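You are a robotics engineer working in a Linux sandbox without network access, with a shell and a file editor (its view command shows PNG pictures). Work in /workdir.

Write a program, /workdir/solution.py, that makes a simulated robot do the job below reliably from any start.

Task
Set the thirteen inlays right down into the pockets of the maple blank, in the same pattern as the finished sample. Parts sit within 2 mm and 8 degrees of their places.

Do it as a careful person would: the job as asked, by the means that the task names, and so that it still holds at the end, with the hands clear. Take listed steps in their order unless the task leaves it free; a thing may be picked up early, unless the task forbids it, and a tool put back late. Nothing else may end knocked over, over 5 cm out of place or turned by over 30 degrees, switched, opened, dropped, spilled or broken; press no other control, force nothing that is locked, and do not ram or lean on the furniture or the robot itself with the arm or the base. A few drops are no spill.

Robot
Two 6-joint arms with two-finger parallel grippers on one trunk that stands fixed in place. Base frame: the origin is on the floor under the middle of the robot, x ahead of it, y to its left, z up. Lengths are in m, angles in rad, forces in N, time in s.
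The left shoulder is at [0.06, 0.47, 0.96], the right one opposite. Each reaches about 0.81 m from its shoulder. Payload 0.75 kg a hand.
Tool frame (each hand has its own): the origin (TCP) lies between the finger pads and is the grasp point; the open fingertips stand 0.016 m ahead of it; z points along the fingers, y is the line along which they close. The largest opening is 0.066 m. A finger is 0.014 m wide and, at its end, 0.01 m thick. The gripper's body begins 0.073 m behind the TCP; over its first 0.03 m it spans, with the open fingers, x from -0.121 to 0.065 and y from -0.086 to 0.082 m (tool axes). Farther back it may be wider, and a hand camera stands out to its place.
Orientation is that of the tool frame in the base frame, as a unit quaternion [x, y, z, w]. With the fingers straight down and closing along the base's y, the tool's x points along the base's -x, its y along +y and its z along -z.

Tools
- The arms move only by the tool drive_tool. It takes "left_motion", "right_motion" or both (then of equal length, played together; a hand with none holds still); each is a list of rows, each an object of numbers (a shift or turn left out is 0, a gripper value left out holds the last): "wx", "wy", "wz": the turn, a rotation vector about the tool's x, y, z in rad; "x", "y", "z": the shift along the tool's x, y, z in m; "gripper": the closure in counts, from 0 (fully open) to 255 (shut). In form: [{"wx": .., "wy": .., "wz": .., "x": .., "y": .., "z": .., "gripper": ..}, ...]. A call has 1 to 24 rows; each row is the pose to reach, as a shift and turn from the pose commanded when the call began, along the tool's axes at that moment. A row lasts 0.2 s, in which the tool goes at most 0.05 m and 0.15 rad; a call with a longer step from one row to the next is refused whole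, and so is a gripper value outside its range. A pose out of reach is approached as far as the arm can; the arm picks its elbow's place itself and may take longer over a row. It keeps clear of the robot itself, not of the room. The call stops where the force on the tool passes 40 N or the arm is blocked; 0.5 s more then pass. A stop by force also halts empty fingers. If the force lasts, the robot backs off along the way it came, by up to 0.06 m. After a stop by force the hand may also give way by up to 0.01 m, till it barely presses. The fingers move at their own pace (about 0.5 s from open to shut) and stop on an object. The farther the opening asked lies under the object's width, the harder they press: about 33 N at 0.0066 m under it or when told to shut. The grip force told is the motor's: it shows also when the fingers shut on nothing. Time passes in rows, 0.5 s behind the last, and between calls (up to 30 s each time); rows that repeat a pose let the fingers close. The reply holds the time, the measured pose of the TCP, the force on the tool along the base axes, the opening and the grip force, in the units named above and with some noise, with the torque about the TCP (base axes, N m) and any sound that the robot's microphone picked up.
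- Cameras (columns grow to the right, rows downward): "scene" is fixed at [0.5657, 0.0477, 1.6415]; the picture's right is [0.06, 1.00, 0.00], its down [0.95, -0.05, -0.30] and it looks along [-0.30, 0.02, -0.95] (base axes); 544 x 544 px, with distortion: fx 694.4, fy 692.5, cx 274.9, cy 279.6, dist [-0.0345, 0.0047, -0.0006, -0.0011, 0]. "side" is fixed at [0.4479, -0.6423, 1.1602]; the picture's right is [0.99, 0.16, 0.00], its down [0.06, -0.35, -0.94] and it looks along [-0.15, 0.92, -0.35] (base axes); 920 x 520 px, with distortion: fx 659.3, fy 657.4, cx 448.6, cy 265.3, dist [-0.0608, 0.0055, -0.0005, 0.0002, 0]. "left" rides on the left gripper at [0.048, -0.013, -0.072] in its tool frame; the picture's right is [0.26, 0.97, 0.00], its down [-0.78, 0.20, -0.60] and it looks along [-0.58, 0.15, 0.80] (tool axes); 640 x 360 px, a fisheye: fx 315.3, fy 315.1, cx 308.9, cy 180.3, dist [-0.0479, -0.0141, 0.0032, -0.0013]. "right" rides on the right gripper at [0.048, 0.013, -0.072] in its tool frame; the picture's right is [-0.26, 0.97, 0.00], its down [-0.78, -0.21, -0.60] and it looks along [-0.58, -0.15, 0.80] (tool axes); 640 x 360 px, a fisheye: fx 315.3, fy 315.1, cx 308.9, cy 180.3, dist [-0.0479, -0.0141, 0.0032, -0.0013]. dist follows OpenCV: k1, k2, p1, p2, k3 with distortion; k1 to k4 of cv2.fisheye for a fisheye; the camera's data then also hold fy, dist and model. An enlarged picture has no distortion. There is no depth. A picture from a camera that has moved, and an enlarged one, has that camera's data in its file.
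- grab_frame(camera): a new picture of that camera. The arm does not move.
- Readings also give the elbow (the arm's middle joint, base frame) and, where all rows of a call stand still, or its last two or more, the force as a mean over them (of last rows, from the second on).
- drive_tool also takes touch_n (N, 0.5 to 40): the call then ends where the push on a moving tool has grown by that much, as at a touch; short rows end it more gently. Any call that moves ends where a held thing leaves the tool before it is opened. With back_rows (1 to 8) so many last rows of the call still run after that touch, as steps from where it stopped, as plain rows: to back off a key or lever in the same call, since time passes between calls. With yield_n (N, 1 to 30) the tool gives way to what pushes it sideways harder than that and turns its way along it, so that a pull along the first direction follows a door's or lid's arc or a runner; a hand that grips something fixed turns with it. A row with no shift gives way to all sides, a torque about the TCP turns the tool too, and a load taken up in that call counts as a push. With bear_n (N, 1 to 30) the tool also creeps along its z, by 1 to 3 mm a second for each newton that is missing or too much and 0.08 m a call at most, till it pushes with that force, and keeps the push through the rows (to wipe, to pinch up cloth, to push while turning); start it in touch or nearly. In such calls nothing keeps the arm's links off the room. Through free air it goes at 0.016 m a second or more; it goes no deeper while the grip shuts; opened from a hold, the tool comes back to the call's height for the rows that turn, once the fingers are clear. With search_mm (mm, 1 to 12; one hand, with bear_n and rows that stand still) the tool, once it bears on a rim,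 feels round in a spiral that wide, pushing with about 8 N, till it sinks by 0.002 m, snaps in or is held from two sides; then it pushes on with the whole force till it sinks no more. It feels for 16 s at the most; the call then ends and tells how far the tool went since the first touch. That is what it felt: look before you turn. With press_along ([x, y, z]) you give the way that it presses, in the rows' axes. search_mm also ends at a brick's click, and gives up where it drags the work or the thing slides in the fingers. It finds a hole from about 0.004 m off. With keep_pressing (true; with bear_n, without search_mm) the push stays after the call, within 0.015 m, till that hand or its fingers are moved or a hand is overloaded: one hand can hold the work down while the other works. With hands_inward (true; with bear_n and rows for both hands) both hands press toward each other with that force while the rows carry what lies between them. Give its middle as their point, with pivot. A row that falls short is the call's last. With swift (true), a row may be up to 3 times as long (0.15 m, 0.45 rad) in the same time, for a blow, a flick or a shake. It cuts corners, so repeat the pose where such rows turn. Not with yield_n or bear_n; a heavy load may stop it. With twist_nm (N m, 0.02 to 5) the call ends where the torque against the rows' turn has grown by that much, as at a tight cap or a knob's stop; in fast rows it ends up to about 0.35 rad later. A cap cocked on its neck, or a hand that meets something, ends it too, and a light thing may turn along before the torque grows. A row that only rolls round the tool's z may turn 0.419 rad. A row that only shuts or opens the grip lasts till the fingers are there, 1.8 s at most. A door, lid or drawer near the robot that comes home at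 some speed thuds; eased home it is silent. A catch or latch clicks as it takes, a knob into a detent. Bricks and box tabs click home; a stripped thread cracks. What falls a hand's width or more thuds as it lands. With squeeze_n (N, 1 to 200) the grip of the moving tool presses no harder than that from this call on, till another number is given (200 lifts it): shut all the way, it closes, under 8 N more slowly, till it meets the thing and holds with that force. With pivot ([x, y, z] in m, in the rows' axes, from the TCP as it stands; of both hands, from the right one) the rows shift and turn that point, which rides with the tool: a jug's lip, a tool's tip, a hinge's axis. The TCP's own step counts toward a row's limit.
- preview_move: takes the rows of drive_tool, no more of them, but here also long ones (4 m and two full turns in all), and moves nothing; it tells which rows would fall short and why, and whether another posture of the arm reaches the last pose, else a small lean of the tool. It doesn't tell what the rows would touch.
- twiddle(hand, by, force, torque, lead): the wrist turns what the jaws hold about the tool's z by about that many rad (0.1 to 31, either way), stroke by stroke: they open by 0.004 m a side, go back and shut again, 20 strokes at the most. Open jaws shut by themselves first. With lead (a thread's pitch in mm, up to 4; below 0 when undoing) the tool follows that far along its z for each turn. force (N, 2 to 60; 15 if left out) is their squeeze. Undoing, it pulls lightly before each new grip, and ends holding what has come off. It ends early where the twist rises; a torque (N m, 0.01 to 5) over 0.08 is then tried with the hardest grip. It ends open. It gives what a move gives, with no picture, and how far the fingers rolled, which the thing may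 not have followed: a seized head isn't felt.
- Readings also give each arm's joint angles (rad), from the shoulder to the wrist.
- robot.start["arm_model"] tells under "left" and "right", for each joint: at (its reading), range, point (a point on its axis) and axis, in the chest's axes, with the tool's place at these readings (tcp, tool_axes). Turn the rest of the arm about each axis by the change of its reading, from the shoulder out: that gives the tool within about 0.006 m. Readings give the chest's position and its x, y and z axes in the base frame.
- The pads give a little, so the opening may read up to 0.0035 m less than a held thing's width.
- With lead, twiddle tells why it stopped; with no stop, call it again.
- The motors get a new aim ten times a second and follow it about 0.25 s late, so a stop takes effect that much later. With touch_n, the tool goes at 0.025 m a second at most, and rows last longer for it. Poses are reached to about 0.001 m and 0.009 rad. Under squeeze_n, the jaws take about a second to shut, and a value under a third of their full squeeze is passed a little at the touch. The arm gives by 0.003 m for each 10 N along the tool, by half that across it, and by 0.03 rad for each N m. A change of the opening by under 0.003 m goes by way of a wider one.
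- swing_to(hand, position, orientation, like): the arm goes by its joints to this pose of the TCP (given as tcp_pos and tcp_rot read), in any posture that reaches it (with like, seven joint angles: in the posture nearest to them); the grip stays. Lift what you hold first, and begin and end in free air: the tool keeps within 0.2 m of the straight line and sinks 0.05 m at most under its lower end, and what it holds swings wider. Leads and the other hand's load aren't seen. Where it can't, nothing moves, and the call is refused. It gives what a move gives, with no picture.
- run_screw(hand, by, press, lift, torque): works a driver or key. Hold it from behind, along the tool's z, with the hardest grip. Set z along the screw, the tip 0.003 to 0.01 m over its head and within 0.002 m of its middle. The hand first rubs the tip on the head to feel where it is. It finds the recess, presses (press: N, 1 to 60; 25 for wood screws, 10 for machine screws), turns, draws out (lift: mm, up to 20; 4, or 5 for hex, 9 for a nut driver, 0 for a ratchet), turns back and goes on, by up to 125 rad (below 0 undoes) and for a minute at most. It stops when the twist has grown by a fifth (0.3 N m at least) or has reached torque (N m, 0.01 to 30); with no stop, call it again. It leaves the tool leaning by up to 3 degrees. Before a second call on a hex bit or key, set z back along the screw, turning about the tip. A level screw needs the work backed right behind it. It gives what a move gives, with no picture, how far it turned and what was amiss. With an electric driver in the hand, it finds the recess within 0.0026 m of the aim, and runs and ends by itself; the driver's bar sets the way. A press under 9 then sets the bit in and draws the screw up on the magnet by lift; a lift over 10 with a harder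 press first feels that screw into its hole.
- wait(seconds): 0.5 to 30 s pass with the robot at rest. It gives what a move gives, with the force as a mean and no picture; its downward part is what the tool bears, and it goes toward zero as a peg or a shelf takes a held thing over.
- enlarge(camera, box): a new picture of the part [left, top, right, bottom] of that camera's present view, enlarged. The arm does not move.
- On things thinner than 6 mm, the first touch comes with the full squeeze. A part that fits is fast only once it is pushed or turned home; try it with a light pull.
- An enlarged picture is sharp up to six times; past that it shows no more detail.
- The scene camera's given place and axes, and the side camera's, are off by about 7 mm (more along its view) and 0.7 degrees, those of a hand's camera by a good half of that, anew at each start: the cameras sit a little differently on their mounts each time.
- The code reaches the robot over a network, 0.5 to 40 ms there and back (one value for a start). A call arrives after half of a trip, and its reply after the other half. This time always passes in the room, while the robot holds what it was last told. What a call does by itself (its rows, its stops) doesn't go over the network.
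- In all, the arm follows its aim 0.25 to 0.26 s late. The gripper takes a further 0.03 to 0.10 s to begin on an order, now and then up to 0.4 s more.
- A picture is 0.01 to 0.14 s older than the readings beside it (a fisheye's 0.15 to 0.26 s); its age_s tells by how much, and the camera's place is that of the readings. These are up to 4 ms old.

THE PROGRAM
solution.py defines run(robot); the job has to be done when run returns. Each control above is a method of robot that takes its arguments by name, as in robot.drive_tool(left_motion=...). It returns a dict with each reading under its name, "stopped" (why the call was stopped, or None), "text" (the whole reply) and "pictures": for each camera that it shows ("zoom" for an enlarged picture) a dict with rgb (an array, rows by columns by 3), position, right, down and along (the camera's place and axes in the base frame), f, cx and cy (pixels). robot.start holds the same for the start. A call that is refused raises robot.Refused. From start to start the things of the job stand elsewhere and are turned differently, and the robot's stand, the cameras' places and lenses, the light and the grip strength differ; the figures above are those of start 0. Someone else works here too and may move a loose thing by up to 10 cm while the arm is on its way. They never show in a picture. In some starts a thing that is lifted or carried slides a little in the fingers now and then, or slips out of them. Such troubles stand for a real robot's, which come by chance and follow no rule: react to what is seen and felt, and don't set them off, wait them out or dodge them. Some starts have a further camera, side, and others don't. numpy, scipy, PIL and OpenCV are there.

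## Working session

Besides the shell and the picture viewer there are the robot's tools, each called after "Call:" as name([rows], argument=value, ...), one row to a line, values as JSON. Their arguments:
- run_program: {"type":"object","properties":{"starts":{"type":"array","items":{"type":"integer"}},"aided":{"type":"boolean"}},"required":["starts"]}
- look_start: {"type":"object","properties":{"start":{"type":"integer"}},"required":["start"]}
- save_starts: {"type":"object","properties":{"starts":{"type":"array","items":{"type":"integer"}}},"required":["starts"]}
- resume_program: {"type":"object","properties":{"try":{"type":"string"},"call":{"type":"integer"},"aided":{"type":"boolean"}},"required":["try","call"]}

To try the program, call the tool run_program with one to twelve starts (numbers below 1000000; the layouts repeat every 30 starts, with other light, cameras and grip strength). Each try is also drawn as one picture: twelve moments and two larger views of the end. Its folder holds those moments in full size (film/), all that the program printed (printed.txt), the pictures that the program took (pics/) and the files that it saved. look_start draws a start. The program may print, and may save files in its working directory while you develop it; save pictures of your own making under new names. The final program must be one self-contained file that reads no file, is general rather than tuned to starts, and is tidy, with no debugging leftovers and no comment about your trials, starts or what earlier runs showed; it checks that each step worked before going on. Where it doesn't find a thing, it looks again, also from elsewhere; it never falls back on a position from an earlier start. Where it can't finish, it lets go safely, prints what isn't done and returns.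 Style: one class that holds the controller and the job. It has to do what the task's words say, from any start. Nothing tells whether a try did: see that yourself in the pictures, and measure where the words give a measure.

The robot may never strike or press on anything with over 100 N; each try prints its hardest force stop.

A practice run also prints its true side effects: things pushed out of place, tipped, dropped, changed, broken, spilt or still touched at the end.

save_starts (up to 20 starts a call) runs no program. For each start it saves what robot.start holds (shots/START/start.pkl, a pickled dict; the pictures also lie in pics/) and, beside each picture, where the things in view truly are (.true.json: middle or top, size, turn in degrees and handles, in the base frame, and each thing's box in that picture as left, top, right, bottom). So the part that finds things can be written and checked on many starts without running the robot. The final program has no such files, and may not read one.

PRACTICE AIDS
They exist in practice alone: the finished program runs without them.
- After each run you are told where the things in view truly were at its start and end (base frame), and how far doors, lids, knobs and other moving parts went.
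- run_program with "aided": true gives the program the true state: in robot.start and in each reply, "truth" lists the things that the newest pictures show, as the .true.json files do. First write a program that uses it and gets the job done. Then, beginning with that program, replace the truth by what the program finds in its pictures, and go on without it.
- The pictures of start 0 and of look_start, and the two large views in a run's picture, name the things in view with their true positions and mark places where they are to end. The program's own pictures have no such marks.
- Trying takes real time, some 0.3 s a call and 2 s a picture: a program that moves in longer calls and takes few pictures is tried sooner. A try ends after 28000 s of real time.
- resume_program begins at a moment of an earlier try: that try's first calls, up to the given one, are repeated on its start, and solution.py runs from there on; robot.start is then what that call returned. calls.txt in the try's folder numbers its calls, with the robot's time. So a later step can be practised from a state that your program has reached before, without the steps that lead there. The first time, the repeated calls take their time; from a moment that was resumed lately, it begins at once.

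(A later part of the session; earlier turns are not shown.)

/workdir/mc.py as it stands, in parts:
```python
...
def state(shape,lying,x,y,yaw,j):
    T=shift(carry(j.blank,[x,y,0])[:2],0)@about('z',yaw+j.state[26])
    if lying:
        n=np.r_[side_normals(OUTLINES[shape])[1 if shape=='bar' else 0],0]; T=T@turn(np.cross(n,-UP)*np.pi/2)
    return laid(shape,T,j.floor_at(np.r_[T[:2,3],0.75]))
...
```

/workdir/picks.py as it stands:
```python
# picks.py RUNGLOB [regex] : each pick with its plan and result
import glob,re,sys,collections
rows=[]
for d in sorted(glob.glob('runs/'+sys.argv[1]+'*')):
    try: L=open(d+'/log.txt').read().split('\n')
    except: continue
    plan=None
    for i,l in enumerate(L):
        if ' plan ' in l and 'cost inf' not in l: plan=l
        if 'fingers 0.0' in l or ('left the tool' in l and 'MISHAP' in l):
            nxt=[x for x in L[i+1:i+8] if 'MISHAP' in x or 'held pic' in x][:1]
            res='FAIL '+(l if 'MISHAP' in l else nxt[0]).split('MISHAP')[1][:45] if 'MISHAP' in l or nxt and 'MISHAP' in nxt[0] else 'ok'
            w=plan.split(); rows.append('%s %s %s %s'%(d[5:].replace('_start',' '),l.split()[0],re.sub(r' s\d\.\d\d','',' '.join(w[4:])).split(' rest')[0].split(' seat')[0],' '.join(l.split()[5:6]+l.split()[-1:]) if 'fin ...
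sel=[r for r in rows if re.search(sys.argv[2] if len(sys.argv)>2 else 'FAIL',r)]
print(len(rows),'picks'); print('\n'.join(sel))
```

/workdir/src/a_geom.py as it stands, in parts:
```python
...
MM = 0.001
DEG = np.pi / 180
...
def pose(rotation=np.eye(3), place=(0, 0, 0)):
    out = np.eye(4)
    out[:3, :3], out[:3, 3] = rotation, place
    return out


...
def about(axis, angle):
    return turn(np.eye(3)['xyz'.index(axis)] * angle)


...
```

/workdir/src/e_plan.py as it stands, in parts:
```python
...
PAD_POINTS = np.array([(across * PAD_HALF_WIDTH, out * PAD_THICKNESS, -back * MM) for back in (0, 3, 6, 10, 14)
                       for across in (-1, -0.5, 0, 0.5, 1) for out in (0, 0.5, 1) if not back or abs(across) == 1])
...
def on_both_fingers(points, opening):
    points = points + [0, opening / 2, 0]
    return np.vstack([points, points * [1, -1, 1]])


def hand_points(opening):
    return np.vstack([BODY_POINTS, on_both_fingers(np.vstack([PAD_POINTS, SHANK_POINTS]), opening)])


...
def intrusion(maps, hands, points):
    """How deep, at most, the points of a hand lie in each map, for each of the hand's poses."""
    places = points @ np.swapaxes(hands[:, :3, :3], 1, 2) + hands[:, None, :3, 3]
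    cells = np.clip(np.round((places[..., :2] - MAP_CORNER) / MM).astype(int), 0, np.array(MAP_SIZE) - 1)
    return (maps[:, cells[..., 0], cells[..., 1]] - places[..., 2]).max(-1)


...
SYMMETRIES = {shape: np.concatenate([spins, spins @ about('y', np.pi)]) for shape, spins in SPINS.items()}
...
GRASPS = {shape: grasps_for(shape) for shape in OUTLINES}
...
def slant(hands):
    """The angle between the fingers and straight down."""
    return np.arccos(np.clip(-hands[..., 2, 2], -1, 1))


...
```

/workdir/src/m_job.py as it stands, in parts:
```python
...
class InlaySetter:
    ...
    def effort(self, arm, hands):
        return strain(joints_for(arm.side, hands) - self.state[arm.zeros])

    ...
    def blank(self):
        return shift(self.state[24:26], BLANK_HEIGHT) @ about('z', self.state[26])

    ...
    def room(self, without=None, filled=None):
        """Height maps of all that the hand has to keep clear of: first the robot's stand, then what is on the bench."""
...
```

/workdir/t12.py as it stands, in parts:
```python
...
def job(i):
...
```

```bash
cd /workdir; sed -n 421,760p src/m_job.py
```

```text
                    self.colours[k] = COLOURS[shares.argmax()]

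    def learn_pattern(self):
        def targets():
            for k in (3, 9, 1, 11, 6, 0, 12, 4, 8):
                if None in self.colours[max(k - 2, 0):k + 3]:
                    guess = shift(0.11, 0, 0.02) @ self.blank if self.sample is None else self.sample
                    yield carry(guess, POCKETS[k][1][:3, 3])

        pictures = []
        for picture in self.sweep(targets):
            self.read_sample(picture)
            pictures.append(picture)
            if None not in self.colours:
                return pictures[0]
        raise Mishap('the pattern of the sample cannot be read')

    def kind(self, pocket):
        return self.colours[pocket], POCKETS[pocket][0]

    def find_board(self, picture):
        """Finds the felt board as the place where its outline holds the most white."""
        lab, frame = picture.lab, shift(-0.1, 0, BOARD_HEIGHT - BLANK_HEIGHT) @ self.bench
        white = ((np.hypot(lab[..., 1], lab[..., 2]) < 14) & (lab[..., 0] > 0.75 * np.percentile(lab[..., 0], 97)))
        template = np.pad(np.ones((38, 177), np.float32), 4, constant_values=-2)
        score, at = match_row(picture, white.astype(np.float32), frame, (0.12, 0.12), np.arange(-30, 31) * DEG,
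                              template=template)
        if score > 0.4:
            self.board = at

    def ground(self, picture, pixel):
        """Where a loose inlay seen at this pixel would be, and how the ground is there: see find_inlays."""
        place = on_plane(picture, pixel, BLANK_HEIGHT + THICKNESS / 2)
        if (np.abs(carry(inverse(self.blank), place)[:2]) < [21 * MM, 160 * MM]).all():
            taken = any(np.linalg.norm(place - self.seat(k)[:3, 3]) < 12 * MM for k in self.done)
            return None if taken else place, None
        place = on_plane(picture, pixel, BOARD_HEIGHT + THICKNESS / 2)
        if self.floor_at(place) != BOARD_HEIGHT:
            place = on_plane(picture, pixel, TABLE + THICKNESS / 2)
        if hidden(place[None], picture.at[:3, 3], self.fixtures(), 2.5 * MM)[0]:
            return None, None
        steps = np.c_[ring(19 * MM, 48), np.zeros(48)]
        rises = np.array([self.floor_at(place + step) for step in steps]) - self.floor_at(place)
        downhill = None if self.board is None or rises.max() > 10 * MM else unit(-rises @ steps)
        x, y, _ = carry(inverse(self.bench), place)
        return place if -0.2 < x < 0.2 and -0.29 < y < 0.31 else None, downhill

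    def rest_on_floor(self, inlay, eye):
        """Slides a found inlay along the line of sight till it touches what it lies on; returns whether it can."""
        solid, ray = SOLIDS[inlay.shape], inlay.pose[:3, 3] - eye
        corners = carry(inlay.pose, solid.corners)
        floor = self.floor_at(inlay.pose[:3, 3] if inlay.resting else corners[corners[:, 2].argmin()])
        if not inlay.resting:
            floor = TABLE if floor == BOARD_HEIGHT else floor - 2 * MM * (floor == BLANK_HEIGHT)
        inlay.pose = shift(ray * (floor - lowest(inlay.shape, inlay.pose)) / ray[2]) @ inlay.pose
        height_sd, tilt_sd = (0.7 * MM, 0.5 * DEG) if inlay.resting else (2 * MM, 5 * DEG)
        inlay.variance = in_frame(scatter([3 * MM, 3 * MM, height_sd], [tilt_sd, tilt_sd, 4 * DEG]), inlay.pose[:3, :3])
        if floor > BOARD_HEIGHT:
            return self.floor_at(inlay.pose[:3, 3]) == BLANK_HEIGHT
        return min(clearance(*body, carry(inlay.pose, solid.points)).min() for body in self.fixtures()) > -4 * MM

    def note_inlays(self, picture, near=None, radius=np.inf):
        """Finds the loose inlays in a picture, or those near a point, and brings the list of them up to date."""
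        def ground(pixel):
            place, downhill = self.ground(picture, pixel)
            far = place is not None and near is not None and np.linalg.norm((place - near)[:2]) > radius
            return None if far else place, downhill

        kinds = sorted({self.kind(k) for k in range(len(POCKETS)) if k not in self.done})
        found = [inlay for inlay in find_inlays(picture, kinds, ground) if self.rest_on_floor(inlay, picture.at[:3, 3])]
        self.loose = found + [old for old in self.loose if all(apart(old, new) > 12 * MM for new in found)]
        return found

    def presume(self, colour, shape, at, support):
        """Notes a loose inlay that has not been seen there, but should be there."""
        self.loose.append(Record(colour=colour, shape=shape, pose=at, support=support, resting=False,
                                 variance=scatter(2 * MM, 5 * DEG)))
        return self.loose[-1]

    def forget(self, inlay):
        self.loose = [other for other in self.loose if other is not inlay]

    def setbacks_with(self, inlay):
        """How often such an inlay could not be found, reached or gripped at this place."""
        return sum(alike(inlay, other) for other in self.setbacks)

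    def candidates(self, kind):
        """The likeliest loose inlays of a kind and the empty pockets for them, both from right to left."""
        pockets = [k for k in range(len(POCKETS)) if k not in self.done and self.kind(k) == kind]
        inlays = [inlay for inlay in self.loose if kind_of(inlay) == kind and self.setbacks_with(inlay) < MOST_SETBACKS]
        inlays.sort(key=lambda inlay: 0.25 * self.setbacks_with(inlay) - inlay.support)
        return sorted(inlays[:len(pockets)], key=lambda inlay: inlay.pose[1, 3]), pockets

    def lacking(self):
        """The kinds of which fewer loose inlays are known, and not in doubt, than there are empty pockets."""
        kinds = [self.kind(k) for k in self.open_pockets()]
        known = [kind_of(inlay) for inlay in self.loose if not self.setbacks_with(inlay)]
        return {kind for kind in kinds if known.count(kind) < kinds.count(kind)}

    def survey(self, overview):
        """Lists the loose inlays anew; where the overview shows too few, those seen before are kept in mind."""
        former, self.loose = self.loose, []
        self.note_inlays(overview)
        lacking = self.lacking()
        for old in former:
            if kind_of(old) in lacking and not any(alike(old, new) for new in self.loose):
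                old.support = 0.4
                self.loose.append(old)

    def search(self):
        """Looks the bench over with the hands, from another side each time, till no inlay is lacking."""
        self.searches += 1
        self.survey(self.overview())
        swing = (0.6, 0, 1.2, -1.2)[self.searches % 4]
        for y, xs in ((0.15, (-0.15, -0.04, 0.06)), (0, (0.06, -0.04, -0.15)), (-0.15, (-0.15, -0.04, 0.06))):
            for x in xs:
                if self.lacking():
                    target = carry(self.bench, [x, y, TABLE - BLANK_HEIGHT])
                    self.note_inlays(self.view(target, 0.22, 0.3, heading=swing - 5 * y, lean=0)[1])

    # ------------------------------------------------------------ planning

    def rate(self, maps, arm, hands, widths, extra, ceilings=np.inf):
        """A cost for each hand pose, with the fingers opening by extra from a width; infinite from its ceiling on."""
        tilts, eye = slant(hands), hands[:, 2, :3] @ unit(arm.mount[:3, 3])
        costs = 0.7 * tilts ** 2 + 3 * hands[:, 2, 1] ** 2 + 2 * np.maximum(0.6 - eye, 0) ** 2
        costs[(tilts > 64 * DEG) | (costs >= ceilings)] = np.inf
        if np.isfinite(costs).any():
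            costs[np.isfinite(costs)] += self.effort(arm, hands[np.isfinite(costs)])
        costs[costs >= ceilings] = np.inf
        for width in np.unique(widths[np.isfinite(costs)]):
            chosen = np.flatnonzero(np.isfinite(costs) & (widths == width))
            for part in np.array_split(chosen, 1 + len(chosen) // 200):
                costs[part] += crowding(maps, hands[part], width, width + extra)
        return costs

    def deliveries(self, maps, arm, shape, grasps, goals, known=None):
        """For each grasp, the cheapest way to one of the goals, or the known one: its cost and the inlay's pose."""
        count = len(grasps.hands)
        best = known or Record(costs=np.full(count, np.inf), poses=np.zeros((count, 4, 4)), goals=np.full(count, None))
        spins, ks = (grid.ravel() for grid in np.meshgrid(range(len(SYMMETRIES[shape])), range(count), indexing='ij'))
        for goal in sorted((goal for goal in goals if np.isfinite(goal.cost)), key=lambda goal: goal.cost):
            upright = goal.at @ SYMMETRIES[shape][spins]
            for tip in goal.tips:
                poses = tipped(shape, upright, (upright @ grasps.hands[ks])[:, :3, 1], tip) if tip else upright
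                toll = goal.cost + 4 * tip ** 2
                costs = toll + self.rate(maps, arm, shift(0, 0, 1 * MM) @ poses @ grasps.hands[ks], grasps.widths[ks],
                                         2.5 * MM, best.costs[ks] - toll)
                rows = costs.reshape(-1, count).argmin(0) * count + np.arange(count)
                better = costs[rows] < best.costs
                best.costs[better], best.poses[better], best.goals[better] = costs[rows][better], poses[rows][better], goal
        return best

    def best_pick(self, maps, shape, at, onward):
        """The cheapest way to take up an inlay that lies so, given each arm's deliveries."""
        grasps, best = GRASPS[shape], Record(cost=np.inf)
        for side, ways in onward.items():
            arm, tolls = self.arms[side], ways.costs + grasps.costs + 0.1 * self.arms[side].parked
            spins, ks = (grid.ravel() for grid in np.meshgrid(range(len(SYMMETRIES[shape])), np.flatnonzero(tolls < best.cost)))
            for roll in np.array([0, 12, -12, 22, -22]) * DEG if len(ks) else ():
                rolled = grasps.hands @ grasps.pivots @ about('x', roll) @ np.linalg.inv(grasps.pivots)
                hands, extra = at @ SYMMETRIES[shape][spins] @ rolled[ks], 18 * roll ** 2
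                costs = tolls[ks] + extra + self.rate(maps, arm, hands, grasps.widths[ks], 8 * MM, best.cost - tolls[ks] - extra)
                row = costs.argmin()
                if costs[row] < best.cost:
                    k = ks[row]
                    best = Record(cost=costs[row], arm=arm, hand=hands[row], spin=SYMMETRIES[shape][spins[row]],
                                  grasp=grasps.hands[k], width=grasps.widths[k], goal=ways.goals[k], end=ways.poses[k].copy())
        return best

    def resting_places(self, maps, shape, lying=None):
        """Goals where an inlay can be set down with room round it: flat, or lying as in that pose."""
        x, y = np.meshgrid(np.arange(-0.17, -0.05, 0.005), np.arange(-0.2, 0.2, 0.005))
        places = carry(self.bench, np.c_[x.ravel(), y.ravel(), np.zeros(x.size)])
        cells = tuple(np.round((places[:, :2] - MAP_CORNER) / MM).astype(int).T)
        board, table = (ndimage.distance_transform_edt(np.abs(maps[0] - level) < 0.1 * MM)[cells] * MM
                        for level in (BOARD_HEIGHT - 1 * MM, TABLE))
        merits = np.minimum(np.maximum(board, table), 30 * MM) - 6 * MM * (table > 0) - 0.06 * np.abs(places[:, 1])
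        spots = []
        for k in np.argsort(-merits)[:400]:
            if len(spots) < 3 and all(np.linalg.norm((places[k] - spot)[:2]) > 0.05 for spot in spots):
                spots.append(places[k])
        if lying is None:
            most = min(TOPPLING[shape] - 14 * DEG, 28 * DEG)
            attitude, yaws, tips = pose(), np.arange(0, 360 / len(SPINS[shape]), 20), most * np.array([0, 0.5, -0.5, 1, -1])
        else:
            attitude, yaws, tips = pose(lying[:3, :3]), np.arange(0, 360, 30), [0]
        return [Record(at=laid(shape, shift(spot) @ about('z', yaw * DEG) @ attitude, self.floor_at(spot)), tips=tips,
                       cost=0.0, pocket=None) for spot in spots for yaw in yaws]

    def seat_goals(self, pocket):
        """Goals in a pocket: upright or, at a cost, a little tilted, which lets the arm reach farther."""
        shape, entries = POCKETS[pocket][0], [(np.zeros(3), 0.0)]
        for axis, sign in ((0, 1), (0, -1), (1, -1)):
            entries += [(SEATS[pocket][axis, :3] * sign * angle, 0.8 + 40 * angle ** 2)
                        for angle in np.array([5, 9, 12, 16]) * DEG
                        if OUTLINES[shape][:, 1 - axis].max() * np.sin(angle) < 2.4 * MM]
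        return [Record(at=self.seat(pocket) @ in_pocket(shape, tilt), tilt=tilt, tips=[0], cost=cost, pocket=pocket)
                for tilt, cost in entries]

    def plan(self, inlay, pocket):
        """How to take an inlay up, and where to: to its pocket, or first to a place where it can be taken anew."""
        shape, maps, goals, onward = inlay.shape, self.room(inlay), self.seat_goals(pocket), {}
        on_side = inlay.resting and abs(inlay.pose[2, 2]) < 0.5
        for enough, lying in ((2.5, None), (7 if on_side else np.inf, inlay.pose), (np.inf, None)):
            onward = {side: self.deliveries(maps, arm, shape, GRASPS[shape], goals, onward.get(side))
                      for side, arm in self.arms.items()}
            best = self.best_pick(maps, shape, inlay.pose, onward)
            if best.cost <= enough:
                return best
            goals = self.resting_places(maps, shape, lying)
            for goal in goals:
                goal.cost = 1.2 + self.best_pick(maps, shape, goal.at, onward).cost

    def order_pockets(self):
        """Settles which of each two neighbouring pockets is filled first, so that the fingers have the most room."""
        def cost(pocket, filled):
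            shape, maps = POCKETS[pocket][0], self.room(filled=filled)
            return min(50, *((self.deliveries(maps, arm, shape, GRASPS[shape], self.seat_goals(pocket)).costs
                              + GRASPS[shape].costs).min() for arm in self.arms.values()))

        orders = {True: (0.0, [])}
        for pocket in range(len(POCKETS)):
            options = {later: [(total + cost(pocket, filled), earlier + [filled])
                               for first, (total, earlier) in orders.items()
                               for filled in [[pocket - 1] * (not first) + [pocket + 1] * later]]
                       for later in (False, True)[:len(POCKETS) - pocket]}
            orders = {later: min(ways) for later, ways in options.items()}
        self.earlier = orders[False][1]

    def next_task(self):
        """A pocket whose turn it is, an inlay for it and a plan; awkward inlays wait till there is more room.

        An inlay that seems out of reach still gets a closer look before a pocket is filled out of turn.
        """
        pockets, best = self.open_pockets(), Record(cost=np.inf)
        tolls = {k: self.failures[k] + OUT_OF_TURN * len(set(self.earlier[k]) & set(pockets)) for k in pockets}
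        for pocket in sorted(pockets, key=tolls.get):
            inlays, alternatives = self.candidates(self.kind(pocket))
            if len(inlays) == len(alternatives) and self.failures[pocket] < 2:
                inlays = [inlays[alternatives.index(pocket)]]
            for inlay in inlays if best.cost > tolls[pocket] + 4 else ():
                plan = self.plan(inlay, pocket)
                cost = min(plan.cost, 0.8 * OUT_OF_TURN) + tolls[pocket] + 3 * self.setbacks_with(inlay)
                if cost < best.cost:
                    best = Record(cost=cost, pocket=pocket, inlay=inlay, plan=plan)
        return best

    def open_pockets(self):
        return [k for k in range(len(POCKETS)) if k not in self.done and self.failures[k] < MOST_FAILURES]

    # ------------------------------------------------------------ handling an inlay

    def inspect(self, inlay, plan):
        """Looks closely at a loose inlay, from several sides till two sightings agree, and returns it as found anew."""
        arms, heading, attempt, sightings = None, 0, self.setbacks_with(inlay), [inlay]
        if np.isfinite(plan.cost):
            arms, heading = [plan.arm], np.arctan2(-plan.hand[1, 0], -plan.hand[0, 0])
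        for count, swing in enumerate(np.roll([0, 0.8, -0.8, 1.5, -1.5], -2 * attempt)[:4]):
            place = sightings[-1].pose[:3, 3]
            _, picture = self.view(place, 0.135, 0.1, arms, heading + swing)
            found = [other for other in self.note_inlays(picture, place, 0.035) if kind_of(other) == kind_of(inlay)]
            if found:
                sightings.append(min(found, key=lambda other: apart(other, inlay) - 0.05 * other.support))
                if any(unlike(inlay.shape, old.pose, sightings[-1].pose) < 12 * DEG for old in sightings[:-1]):
                    sightings[1:] = sightings[-1:]
                    break
            elif count and len(sightings) == 1 and attempt % 2 and inlay.support > 0.6:
                self.loose = [inlay] + [other for other in self.loose if apart(other, inlay) > 12 * MM]
                return inlay
            elif count and len(sightings) == 1:
                self.forget(inlay)
                raise Mishap(f'the {name(inlay)} is not where it was seen')
        best = max(sightings[1:], key=lambda other: other.merit / other.count)
        self.loose = [best] + [other for other in self.loose if other is not inlay and apart(other, best) > 12 * MM]
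        return best

    def track(self, arm, inlay, reach):
        """Looks at the inlay that the hand is about to take, and corrects its pose."""
        picture = self.look(arm, inlay.pose[:3, 3], 0.06)
        slack = in_frame(scatter([0.4 * reach, 0.4 * reach, 0], [0, 0, 1.5 * DEG]), inlay.pose[:3, :3])
        fit = refit_inlay(picture, inlay, inlay.pose, inlay.variance + slack, reach)
        if fit.support < 0.65:
            starts = [shift(*aside, 0) @ inlay.pose for aside in ((0, 0), *ring(0.6 * reach, 6))]
            fit = max([fit] + [refit_inlay(picture, inlay, start, inlay.variance + slack, 0) for start in starts],
                      key=lambda other: other.merit)
        if fit.support < 0.5:
            raise Mishap(f'the {name(inlay)} is not under the hand')
        inlay.pose, inlay.variance = fit.pose, fit.variance

    def pick(self, inlay, plan):
        """Comes down over an inlay by sight, grips it and lifts it."""
        arm, relative = plan.arm, inverse(inlay.pose) @ plan.hand
        opening = self.widest_opening(self.room(inlay), plan.hand, plan.width, np.array([8, 11, 14]) * MM)
        self.travel(arm, backed_off(plan.hand, 16 * MM), opening=opening)
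        self.track(arm, inlay, 6 * MM)
        self.settle(arm, backed_off(inlay.pose @ relative, 9 * MM), 2 * MM)
        for _ in range(3):
            self.settle(arm, inlay.pose @ relative, 1.6 * MM, 0.8 * MM)
            self.track(arm, inlay, 3 * MM)
            miss = gap(inlay.pose @ relative, self.hand(arm))
            if np.linalg.norm(miss[:2]) < 2.2 * MM and abs(miss[2]) < 1.2 * MM:
                break
        self.set_fingers(arm, 0, squeeze_n=SQUEEZE)
        if abs(arm.opening + PAD_GIVE - plan.width) > 2.2 * MM:
            self.set_fingers(arm, max(opening, arm.opening + 6 * MM))
            raise Mishap(f'the fingers did not close on the {name(inlay)} as they should')
        in_pads = twist(inverse(self.hand(arm)) @ inlay.pose @ plan.spin @ plan.grasp) * [1, 0, 1, 0, 1, 0]
        at = untwist(in_pads) @ inverse(plan.grasp)
        arm.held = Record(colour=inlay.colour, shape=inlay.shape, width=plan.width, at=at, gripped=at,
                          first=at)
        self.forget(inlay)
        self.withdraw(arm, 12 * MM)

    def refit_held(self, arm, picture):
        """Measures how the inlay sits in the fingers, where it may have slid or turned; returns whether it is seen."""
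        held, hand = arm.held, self.hand(arm)
        variance = in_frame(scatter([1 * MM, 0.2 * MM, 1 * MM], [0.7 * DEG, 1.5 * DEG, 1.5 * DEG]), held.gripped[:3, :3])

        def worth(fit):
            return fit.merit - 0.9 * fit.count * np.linalg.norm(gap(hand @ held.gripped, fit.pose)[3:])

        fit = refit_inlay(picture, held, hand @ held.gripped, variance, 0)
        if fit.support < 0.7 or np.linalg.norm(gap(hand @ held.gripped, fit.pose)[:3]) > 1.2 * MM:
            sight = unit((held.at[:3, 3] - arm.mount[:3, 3]) * [1, 0, 1])
            guesses = [hand @ moved(held.gripped, np.r_[sight * ahead * MM, 0, angle * DEG, 0])
                       for ahead in (0, 4, -4) for angle in (0, 10, -10, 22, -22)]
            slid = max((refit_inlay(picture, held, guess, 9 * variance, 7 * MM) for guess in guesses),
                       key=worth)
            if worth(slid) > worth(fit) + 0.1 * fit.count and slid.support > 0.6:
                fit, held.gripped = slid, inverse(hand) @ slid.pose
        if fit.support > 0.45:
            held.at = inverse(hand) @ fit.pose
        return fit.support > 0.45

    def best_delivery(self, arm, goals):
        """The cheapest way to bring the inlay, as it sits in the fingers now, to one of the goals."""
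        held = arm.held
        grasp = Record(hands=inverse(held.at)[None], widths=np.array([held.width]))
        ways = self.deliveries(self.room(), arm, held.shape, grasp, goals)
```

```bash
cd /workdir; sed -n '761,$p' src/m_job.py; cat src/d_arm.py
```

```text
        return Record(cost=ways.costs[0], end=ways.poses[0], goal=ways.goals[0])

    def let_go(self, arm):
        """Opens the fingers as far as there is room, and lifts the hand off."""
        width, arm.held = max(arm.held.width, arm.opening), None
        self.set_fingers(arm, self.widest_opening(self.room(), self.hand(arm), width, np.array([3, 5, 8, 12]) * MM))
        self.withdraw(arm, 14 * MM)

    def set_down(self, arm, end=None):
        """Sets the held inlay down in that pose, or else wherever that is easy."""
        held = arm.held
        if end is None:
            way = self.best_delivery(arm, self.resting_places(self.room(), held.shape))
            end = way.end
            if np.isinf(way.cost):
                spot = self.resting_places(self.room(), held.shape)[0].at[:3, 3]
                end = leaning(spot, -np.arctan2(SHOULDERS[arm.side][1], spot[0]), 0.3) @ held.at
                end = laid(held.shape, end, self.floor_at(spot) + 3 * MM)
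        floor, hand = lowest(held.shape, end), end @ inverse(held.at)
        self.travel(arm, shift(0, 0, 18 * MM) @ hand)
        self.refit_held(arm, self.look(arm, carry(self.hand(arm), held.at[:3, 3]), 0.06))
        hand = laid(held.shape, hand @ held.at, floor) @ inverse(held.at)
        self.settle(arm, shift(0, 0, 4 * MM) @ hand, 2 * MM)
        self.follow(arm, self.line(arm, shift(0, 0, -1 * MM) @ hand, 2 * MM), free=False)
        self.let_go(arm)
        return self.presume(held.colour, held.shape, end, 0.7)

    def off_seat(self, arm, pocket):
        """How far the held inlay's lower face is from the pocket's floor."""
        return foot(self.hand(arm) @ arm.held.at) - foot(self.seat(pocket))

    def sight_pocket(self, arm, pocket, reach, clear=True):
        """Measures the blank and, if it is clear of that, the held inlay; returns how far it is from its seat."""
        held = arm.held
        picture = self.look(arm, carry(self.hand(arm), held.at[:3, 3]) - self.off_seat(arm, pocket) / 2, 0.125)
        if clear and not self.refit_held(arm, picture):
            raise Mishap(f'the {name(held)} is not seen in the fingers')
        block(picture, [(SOLIDS[held.shape], self.hand(arm) @ held.at)])
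        self.require_blank(arm, picture, pocket, reach)
        return self.off_seat(arm, pocket)

    def require_blank(self, arm, picture, pocket, reach):
        if not any(self.fit_blank(arm, picture, pocket, span) for span in (reach, 3 * reach)):
            raise Mishap('the blank is not where it was')

    def choose_hook(self, arm, way, tried):
        """The corner to enter by: one toward the arm, for which the hand has room, and not one that has just failed."""
        held, goal = arm.held, way.goal
        seat, grip = self.seat(goal.pocket), inverse(goal.at) @ way.end @ inverse(held.at)
        away = outward(arm.side, seat) @ seat[:3, :3]
        hooks = HOOKS[held.shape] + [Record(tilt=goal.tilt, down=np.zeros(3), pull=np.zeros(3), cost=2)]
        poses = np.vstack([way_in(held.shape, hook, goal.tilt, 0, [1, 6, 13]) for hook in hooks])
        costs = self.rate(self.room(), arm, seat @ shift(2 * MM * UP) @ poses @ grip, np.full(len(poses), held.width), 0)
        costs = [0.5 * min(cost, 50) + hook.cost + 0.6 * (hook.down + unit(hook.pull)) @ away + (hook.pull @ away > 0)
                 + 0.7 * sum(hook.down @ other.down > 0.9 for other in tried)
                 for hook, cost in zip(hooks, costs.reshape(-1, 3).max(1))]
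        return hooks[np.argmin(costs)]

    def enter(self, arm, way, hook, aim):
        """Holds the inlay over its pocket by sight, and leads it in with a little twisting of the wrist."""
        held, pocket = arm.held, way.goal.pocket
        poses = way_in(held.shape, hook, way.goal.tilt, aim @ self.seat(pocket)[:3, :3]) @ inverse(way.goal.at) @ way.end
        hands = self.seat(pocket) @ poses @ inverse(held.at)
        for _ in range(3):
            self.follow(arm, self.line(arm, backed_off(hands[0], 3 * MM))[:-1] + self.run_up(arm, hands[0]))
            self.sight_pocket(arm, pocket, 4 * MM)
            hands = self.seat(pocket) @ poses @ inverse(held.at)
            if np.linalg.norm(gap(hands[0], self.hand(arm))[:3]) < 3.5 * MM:
                break
        path, rows = np.array([self.posture(arm, hand) for hand in hands]), np.arange(len(hands))
        descent = path[7] - path[1]
        run_up = np.sign(descent) * np.maximum(0.01 - np.abs(descent), 0) * [1, 0, 1, 0, 0, 0]
        path -= np.outer(np.interp(rows, [1, 4.5], [1, 0]), run_up)
        path[:, 5] += np.interp(rows, [6, 7, 19, 21], [0, 2.5, 2.5, 0]) * DEG * np.where(rows % 4 < 2, 1, -1)
        self.follow(arm, path, free=False)
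        self.doubt_blank(1 * MM, 0.3 * DEG)

    def press(self, arm, hand, depths, sway=0.0, drag=np.zeros(3)):
        """Presses down from a pose by these depths in turn, swaying, twisting and at last dragging; then eases off."""
        away = outward(arm.side, hand)
        radius, path = (hand[:3, 3] - SHOULDERS[arm.side]) @ away, []
        for k, depth in enumerate(depths):
            aside = drag * np.clip(3 * k / len(depths) - 1.3, 0, 1) - SLIDE * max(depth, 0) * away
            joints = self.posture(arm, shift(aside - depth * UP) @ hand)
            size = np.clip(min(k, len(depths) - 2 - k) / 2, 0, 1)
            joints[0] += size * sway / radius * np.sin(k * np.pi / 3)
            joints[5] += size * 3 * DEG * (1 if k % 4 < 2 else -1)
            path.append(joints)
        self.follow(arm, path, free=False)
        self.send(arm, [self.posture(arm, shift(0, 0, -2 * MM) @ self.hand(arm)) - SAG] * 2)
        arm.direction = np.zeros(6)
        self.doubt_blank(1 * MM, 0.3 * DEG)

    def insert(self, arm, pocket, end):
        """Brings the held inlay into its pocket and lets it go there; each miss corrects the aim of the next try."""
        held, aim, tried = arm.held, -1.5 * MM * outward(arm.side, end), []
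        self.travel(arm, shift(0, 0, POCKET_DEPTH + 14 * MM) @ end @ inverse(held.at))
        for _ in range(MOST_TRIES):
            self.sight_pocket(arm, pocket, 5 * MM)
            way = self.best_delivery(arm, self.seat_goals(pocket))
            if way.cost > 12 or np.linalg.norm(gap(held.first, held.at)[3:]) > 14 * DEG:
                raise Mishap(f'the {name(held)} sits badly in the fingers')
            if np.linalg.norm(gap(self.hand(arm) @ held.at, way.end)[3:]) > 0.5:
                self.travel(arm, shift(0, 0, POCKET_DEPTH + 14 * MM) @ way.end @ inverse(held.at))
            tried.append(self.choose_hook(arm, way, tried))
            last, deep = inverse(self.seat(pocket)) @ way.end, 2.3 * MM + 0.6 * (foot(way.end) - foot(self.seat(pocket)))[2]
            self.enter(arm, way, tried[-1], aim)
            off = self.sight_pocket(arm, pocket, 4 * MM, clear=False)
            if deep < off[2] < POCKET_DEPTH and np.linalg.norm(off[:2]) < 2.3 * MM:
                self.press(arm, shift(0, 0, 2 * MM) @ self.seat(pocket) @ last @ inverse(held.at),
                           np.linspace(2, 7, 20) * MM, 1.8 * MM)
                off, deep = self.sight_pocket(arm, pocket, 4 * MM, clear=False), deep + 0.7 * MM
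            if off[2] < deep and np.linalg.norm(off[:2]) < 3 * MM:
                return self.let_go(arm)
            aim = aim - 0.35 * off * [1, 1, 0]
            aim *= min(1, 3.5 * MM / np.linalg.norm(aim))
            self.withdraw(arm, 15 * MM)
        raise Mishap(f'the {name(held)} does not go into its pocket')

    # ------------------------------------------------------------ checking the work

    def judge(self, picture, pocket):
        """How the right inlay sits in a pocket, by a picture in which the blank has been fitted."""
        seat, (colour, shape), bodies = self.seat(pocket), self.kind(pocket), picture.bodies
        picture.bodies = [(solid, at) for solid, at in bodies if np.linalg.norm(at[:3, 3] - seat[:3, 3]) > 5 * MM]
        picture.bodies += [(SOLIDS[POCKETS[k][0]], self.seat(k)) for k in self.done - {pocket}]
        variance = scatter([0.5 * MM, 0.5 * MM, 3 * MM], [5 * DEG, 5 * DEG, 2 * DEG])
        fit = refit_inlay(picture, Record(colour=colour, shape=shape), seat, variance, 3 * MM, BLANK_HEIGHT + 1 * MM)
        picture.bodies, off = bodies, gap(seat, fit.pose)
        aside, tilt = np.linalg.norm(off[:2]), np.linalg.norm(off[3:])
        near = fit.support > 0.8 and fit.coloured > 0.5 and aside < 2.5 * MM and -1.2 * MM < off[2] < 6 * MM
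        home = near and aside < 1 * MM and off[2] < 1.2 * MM and tilt < 4 * DEG
        return Record(home=home, proud=near and not home and tilt < 20 * DEG, pose=fit.pose)

    def check(self, pockets, heading):
        """Looks slantwise at neighbouring pockets, from this heading, and judges each."""
        middle = pockets[len(pockets) // 2]
        arm, picture = self.view(self.seat(middle)[:3, 3], 0.135, 0.12, heading=heading, lean=25 * DEG)
        block(picture, [(SOLIDS[POCKETS[k][0]], self.seat(k)) for k in pockets if k not in self.done])
        self.require_blank(arm, picture, middle, 4 * MM)
        return [self.judge(picture, k) for k in pockets]

    def press_home(self, pocket, at):
        """Presses with the shut fingertips on an inlay that stands proud, and drags it off the rim if it rests there."""
        top = carry(self.seat(pocket), THICKNESS / 2 * UP)
        astray = (foot(at) - foot(self.seat(pocket))) * [1, 1, 0]
        hands = np.array([leaning(top, heading, lean) @ shift(-PAD_HALF_WIDTH * np.sign(lean), 0, 0)
                          for heading, lean in zip(HEADINGS, LEANS)])
        maps = self.room(filled=[])
        costs = {side: self.rate(maps, arm, hands, np.zeros(len(hands)), 0) + 0.2 * arm.parked + 0.1 * HEADINGS ** 2
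                 for side, arm in self.arms.items()}
        arm = self.arms[min(costs, key=lambda side: costs[side].min())]
        if np.isinf(costs[arm.side].min()):
            raise Mishap('no hand can press there')
        relative = inverse(self.blank) @ hands[costs[arm.side].argmin()]
        self.travel(arm, shift(0, 0, 16 * MM) @ self.blank @ relative, opening=0, squeeze_n=SQUEEZE)
        self.fit_blank(arm, self.look(arm, top, 0.14), pocket, 5 * MM)
        hand = shift(0, 0, 3 * MM) @ self.blank @ relative
        self.settle(arm, shift(0, 0, 5 * MM) @ hand, 1.5 * MM)
        self.press(arm, hand, np.minimum(np.linspace(-3, 12, 22), 8) * MM,
                   drag=-2 * astray * (np.linalg.norm(astray) > 1.4 * MM))
        self.withdraw(arm, 14 * MM)

    def confirm(self, pocket):
        """Looks, and presses if need be, till an inlay is right down; otherwise it counts as loose again."""
        self.done.discard(pocket)
        misses = 0
        for heading in (0, 0.7, -0.7, 0.35):
            verdict, = self.check([pocket], heading)
            if verdict.home:
                return self.done.add(pocket)
            misses += not verdict.proud
            if misses == 3 or heading == 0.35:
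                break
            if verdict.proud:
                self.press_home(pocket, verdict.pose)
        colour, shape = self.kind(pocket)
        self.presume(colour, shape, shift(0, 0, 3 * MM) @ self.seat(pocket), 0.4)
        raise Mishap(f'the {colour} {shape} does not sit in its pocket')

    def review(self):
        """Looks over all the inlays that have been set, and sees to those that are no longer right down."""
        for group in ((0, 1, 2), (3, 4, 5), (6,), (7, 8, 9), (10, 11, 12)):
            pockets = [k for k in group if k in self.done and k not in self.reviewed]
            for pocket, verdict in zip(pockets, self.check(pockets, -0.3) if pockets else ()):
                if not verdict.home:
                    self.failures[pocket] += 1
                    self.confirm(pocket)
                self.reviewed.add(pocket)

    # ------------------------------------------------------------ the whole job

    def take(self, inlay, pocket, plan):
        """Has a close look at an inlay and takes it up; returns the plan by which it did so."""
        try:
            inlay = self.inspect(inlay, plan)
            plan = self.plan(inlay, pocket)
            if np.isinf(plan.cost):
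                raise Mishap(f'the {name(inlay)} cannot be reached')
            self.pick(inlay, plan)
        except Mishap:
            self.setbacks.append(inlay)
            raise
        return plan

    def fill(self, pocket, inlay, plan):
        """Takes an inlay to its pocket, by way of a resting place where it has to be gripped anew."""
        for _ in range(4):
            plan = self.take(inlay, pocket, plan)
            if plan.goal.pocket is not None:
                self.reviewed.clear()
                self.failures[pocket] += 1
                self.insert(plan.arm, pocket, plan.end)
                self.confirm(pocket)
                self.failures[pocket] -= 1
                self.searches = 0
                return
            inlay = self.set_down(plan.arm, plan.end)
        self.failures[pocket] += 1
        raise Mishap(f'the {name(inlay)} cannot be turned the right way')

    def free_hands(self):
        """Lifts the hands clear, and sets down what they still hold."""
        for arm in self.arms.values():
            if arm.held and arm.opening < 3 * MM:
                arm.held = None
            if not arm.parked and arm.command is not None:
                self.withdraw(arm, 20 * MM, opening=None if arm.held else arm.opening + 4 * MM)
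            if arm.held:
                self.set_down(arm)

    def prepare(self):
        """Finds the blank, measures the arms against it, and reads the pattern."""
        self.find_blank()
        for arm in self.arms.values():
            self.calibrate(arm)
        if np.linalg.norm(gap(self.bench, self.blank)[:2]) < 25 * MM:
            self.bench = self.blank
        overview = self.learn_pattern()
        self.order_pockets()
        self.survey(overview)

    def advance(self):
        """Does the next step of the job; returns whether there was one."""
        if self.troubled:
            self.free_hands()
            if self.earlier:
                self.survey(self.overview())
            self.troubled = False
        if not self.earlier:
            self.prepare()
        task = self.next_task()
        if task.cost > OUT_OF_TURN and self.lacking() and self.searches < min(task.cost / 6, MOST_SEARCHES):
            self.search()
        elif np.isfinite(task.cost):
            self.fill(task.pocket, task.inlay, task.plan)
        elif self.done - self.reviewed:
            self.review()
        else:
            return False
        return True

    def note(self, trouble):
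        print(f'Looking again: {trouble}.')

    def run(self):
        mishaps = 0
        while mishaps < (MOST_MISHAPS if self.earlier else 4):
            try:
                if not self.advance():
                    break
            except Mishap as trouble:
                self.note(trouble)
                mishaps, self.troubled = mishaps + 1, True
        self.leave()

    def leave(self):
        """Takes the hands away and tells how far the job has got."""
        for step in (self.free_hands, self.free_hands, self.park_both):
            try:
                step()
            except Mishap as trouble:
                self.note(trouble)
        missing = [f'{self.colours[k] or "the"} {POCKETS[k][0]} (pocket {k + 1} from the right)'
                   for k in range(len(POCKETS)) if k not in self.done]
        print('Not set: ' + ', '.join(missing) if missing else 'All thirteen inlays are set.')


def run(robot):
    InlaySetter(robot).run()
# ---------------------------------------------------------------- the arms

SIDES = ('left', 'right')
SHOULDERS = {'left': np.array([0.06, 0.47, 0.96]), 'right': np.array([0.06, -0.47, 0.96])}
JOINT_SIGNS = {'left': np.array([-1, 1, 1, -1, 1, -1]), 'right': np.ones(6)}
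UPPER_ARM, FOREARM, HAND = np.array([0.06, 0, 0.3]), 0.3, np.array([0, 0, 0.216])
TCP = shift(0, 0, -0.016)
LINKS = [('z', np.zeros(3)), ('y', UPPER_ARM), ('y', UP * FOREARM), ('z', np.zeros(3)), ('y', np.zeros(3)),
         ('z', HAND)]
SAG = np.array([0, 22, -8, 0, 15, 0]) / 1000            # where the joints rest, relative to their command
STICTION = np.array([4.2, 12, 7, 2.2, 2.5, 5.2]) / 1000  # how far they trail it while they move
WIDEST = 66 * MM


def chain(side, joints):
    """The hand's pose, and the shift and turn of the hand for a radian of each joint."""
    at, axes, points = shift(SHOULDERS[side]), [], []
    for (axis, link), angle in zip(LINKS, joints):
        axes.append(at[:3, 'xyz'.index(axis)])
        points.append(at[:3, 3])
        at = at @ about(axis, angle) @ shift(link)
    return at, np.c_[np.cross(axes, at[:3, 3] - np.array(points)), axes].T


def hand_at(side, joints):
    return chain(side, joints)[0]


def joints_for(side, hands):
    """The joint angles, elbow up, for hand poses; an elbow angle near 0.2 means that the pose is out of reach."""
    wrist = hands[..., :3, 3] - hands[..., :3, :3] @ HAND - SHOULDERS[side]
    upper, kink = np.linalg.norm(UPPER_ARM), np.arctan2(UPPER_ARM[0], UPPER_ARM[2])
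    bend = np.arccos(np.clip(((wrist ** 2).sum(-1) - upper ** 2 - FOREARM ** 2) / (2 * upper * FOREARM), -1, 1))
    waist = np.arctan2(wrist[..., 1], wrist[..., 0])
    shoulder = (np.arctan2(np.hypot(wrist[..., 0], wrist[..., 1]), wrist[..., 2]) - kink
                - np.arctan2(FOREARM * np.sin(bend), upper + FOREARM * np.cos(bend)))
    elbow = bend + kink
    forearm = Rotation.from_euler('ZY', np.stack([waist, shoulder + elbow], -1)).as_matrix()
    rest = np.swapaxes(forearm, -1, -2) @ hands[..., :3, :3]
    return np.stack([waist, shoulder, elbow, np.arctan2(rest[..., 1, 2], rest[..., 0, 2]),
                     np.arccos(np.clip(rest[..., 2, 2], -1, 1)), np.arctan2(rest[..., 2, 1], -rest[..., 2, 0])], -1)


def strain(joints):
    """How near postures come to the joints' limits or to a straight elbow or wrist; infinite if too near."""
    hard = np.array([[-1.9, -1.2, 0.48, -2.8, 0.3, -2.85], [1.9, 1.19, 2.8, 2.8, 2.05, 2.85]])
    soft = np.array([[-1.6, -0.9, 0.92, -2.2, 0.55, -2.3], [1.6, 1.05, 2.5, 2.2, 1.8, 2.3]])
    shares = np.maximum((joints[..., None, :] - soft) / (hard - soft), 0).max(-2)
    return np.where(shares.max(-1) < 1, 1.2 * (shares ** 2).sum(-1), np.inf)


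def joints_to(side, joints, place):
    """The posture with the same wrist angles that brings the fingertips nearest to a place, above all in height."""
    joints = np.array(joints)
    for _ in range(8):
        at, rates = chain(side, joints)
        miss = place - at[:3, 3]
        step = np.linalg.solve(rates[:3, :3].T @ rates[:3, :3] + 1e-3 * np.eye(3), rates[:3, :3].T @ miss)
        joints[:3] += np.clip(step, -0.3, 0.3)
        joints[2] = max(joints[2], 0.45)
        if np.abs(miss).max() < 0.3 * MM:
            break
    at, rates = chain(side, joints)
    joints[1] += (place[2] - at[2, 3]) / rates[2, 1]
    return joints


def outward(side, at):
    """The level direction from the shoulder to a pose."""
    return unit((at[:3, 3] - SHOULDERS[side]) * [1, 1, 0])


def between(a, b, share):
    return moved(a, gap(a, b) * share)


def leaning(place, heading, lean):
    """A hand pose whose fingers point down and lean toward the heading, with the camera on the side behind."""
    return shift(place) @ about('z', heading) @ about('y', np.pi - lean)


def taper(sign, *ends):
    """A part of a finger, between two sections: each gives its span in x and in y, and its z, in millimetres."""
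    return frustum(*(np.array([[x1, y0, z], [x1, y1, z], [x0, y1, z], [x0, y0, z]]) * [MM, sign * MM, MM]
                     for x0, x1, y0, y1, z in ends), step=1.0)


# The fingers as they look; their pads, which are what touches things, are blunter.
FINGER_SECTIONS = [((-1.2, 8.8, 0, 1.65, 0), (-18.1, 18.5, 4.3, 23.9, -50)),
                   ((-18, 19, 3.8, 80, -50), (-34, 25, 5, 80, -70))]
FINGERS = [(sign, taper(sign, *ends)) for sign in (-1, 1) for ends in FINGER_SECTIONS]
FINGER_RIM = np.array([[14.6, 15.0, -30], [8.8, 1.65, 0], [8.8, 0, 0], [-1.2, 0, 0], [-16.4, 3.9, -45]]) * MM
PAD_HALF_WIDTH, PAD_THICKNESS = 7 * MM, 10 * MM
CAMERA_MOUNTS = {'left': untwist([0.0484, -0.0127, -0.088, -0.5438, -0.4184, 1.2642]),
                 'right': untwist([0.0484, 0.0127, -0.088, -0.4483, -0.5823, 1.7592])}


def fingers(hand, opening):
    return [(solid, hand @ shift(0, sign * opening / 2, 0)) for sign, solid in FINGERS]


def finger_edges(opening):
    """The outline of the open fingertips, as the hand's camera sees it."""
    rows = []
    for sign in (-1, 1):
        rim = (FINGER_RIM + [0, opening / 2, 0]) * [1, sign, 1]
        for a, b, outward in zip(rim, rim[1:], ([1, 0, 0], [1, 0, 0], [0, -sign, 0], [0, -sign, 0])):
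            rows += [np.r_[point, unit(b - a), outward] for point in beads(a, b, 0.4 * MM)]
    points, tangents, outward = np.split(np.array(rows), 3, axis=1)
    ones = np.ones(len(points))
    return Record(points=points, tangents=tangents, outward=outward, brighter=ones, rim=ones > 0, blur=ones * 0.05 * MM)
```

```bash
cd /workdir; cat > t38.py <<'EOF'
from t12 import *
j=job(24)
x=[x for x in j.loose if x.shape=='arrow' and x.tilt>70][0]
j.loose=[o for o in j.loose if o is x or o.tilt>70]
print(np.round(x.pose,3)); print('blank',j.blank[:3,3], j.state[26]/DEG, 'board', j.board[:3,3])
maps=j.room(x); g=GRASPS['arrow']
for side,arm in j.arms.items():
  rows=[]
  for si,S in enumerate(SYMMETRIES['arrow']):
    for roll in np.array([0,12,-12,22,-22])*DEG:
        rolled=g.hands@g.pivots@about('x',roll)@np.linalg.inv(g.pivots)
        hands=x.pose@S@rolled
        t=slant(hands); e=j.effort(arm,hands)
        for k in np.flatnonzero((t<70*DEG)&np.isfinite(e)):
            pts=np.vstack([hand_points(g.widths[k]+8*MM),on_both_fingers(PAD_POINTS,g.widths[k])])
            d=intrusion(maps,hands[k][None],pts)[:,0]/MM
            rows.append((d[0],si,roll/DEG,k,g.widths[k]*1000,t[k]/DEG,e[k],hands[k][2,1]))
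  rows.sort(); print(side,len(rows))
  for r in rows[:12]: print(np.round(r,2))
EOF
python3 t38.py; ls runs | tail -3; python3 picks.py 021_start174 arrow 2>&1 | head -20
```

```text
[[ 0.    -0.292  0.956  0.553]
 [ 0.     0.956  0.292  0.016]
 [-1.     0.     0.     0.747]
 [ 0.     0.     0.     1.   ]]
blank [ 0.612 -0.066  0.788] 0.0 board [ 0.506 -0.056  0.747]
left 118
[  2.6    0.     0.   220.    13.    30.     0.69   0.  ]
[  2.6    1.     0.   236.    13.    30.     0.69  -0.  ]
[  6.29   0.   -12.   220.    13.    32.1    0.     0.18]
[  6.29   1.    12.   236.    13.    32.1    0.23  -0.18]
[  6.45   0.     0.   219.    13.    45.     0.     0.  ]
[  6.96   1.   -12.   206.    26.    43.37   0.4    0.15]
[  6.96   1.    12.   140.    26.    43.37   0.4   -0.15]
[  7.15   1.   -12.   208.    26.    37.69   0.44   0.17]
[  7.15   1.    12.   138.    26.    37.69   0.44  -0.17]
[  7.21   1.    12.   142.    26.    49.12   0.52  -0.14]
[  7.32   1.   -12.   210.    26.    32.1    0.69   0.18]
[  7.32   1.    12.   136.    26.    32.1    0.69  -0.18]
right 89
[  4.8    1.     0.   140.    26.    42.     0.38   0.  ]
[  4.8    1.     0.   142.    26.    48.     0.21   0.  ]
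[  4.8    1.     0.   206.    26.    42.     0.38  -0.  ]
[  4.8    1.     0.   138.    26.    36.     1.12   0.  ]
[  4.8    1.     0.   144.    26.    54.     0.22   0.  ]
[  4.8    1.     0.   208.    26.    36.     1.12  -0.  ]
[  4.98   1.   -12.   140.    26.    43.37   0.99   0.15]
[  5.53   1.   -12.   138.    26.    37.69   0.2    0.17]
[  5.53   1.    12.   208.    26.    37.69   0.41  -0.17]
[  6.     1.   -12.   136.    26.    32.1    0.6    0.18]
[  6.     1.    12.   210.    26.    32.1    1.08  -0.18]
[  8.88   1.     0.   137.    26.    36.     0.78   0.  ]
021_start172
021_start174
021_start177
19 picks
021 174 174 red arrow (499.4 100.3 753.5) t0 y108 cost 3.2 left w14 slant 12>12 roll -0 12.9 753.9) ok
021 174 192 red arrow (517.4 84.6 753.5) t0 y20 cost 1.9 left w26 slant 36>36 roll -0 25.2 758.4) ok
021 174 393 red arrow (558.3 18.1 746.9) t90 y-83 cost 8.3 right w26 slant 38>40 roll 10  FAIL  the right arm stopped: stopped in row 1 (rig
021 174 394 red arrow (558.3 18.1 746.9) t90 y-83 cost 8.3 right w26 slant 38>40 roll 10  FAIL  the right arm stopped: stopped in row 1 (rig
021 174 418 red arrow (571.7 29.0 746.9) t90 y170 cost 11.5 left w26 slant 49>42 roll -8 16.4 748.6) FAIL  the fingers did not close on the red arrow a
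```

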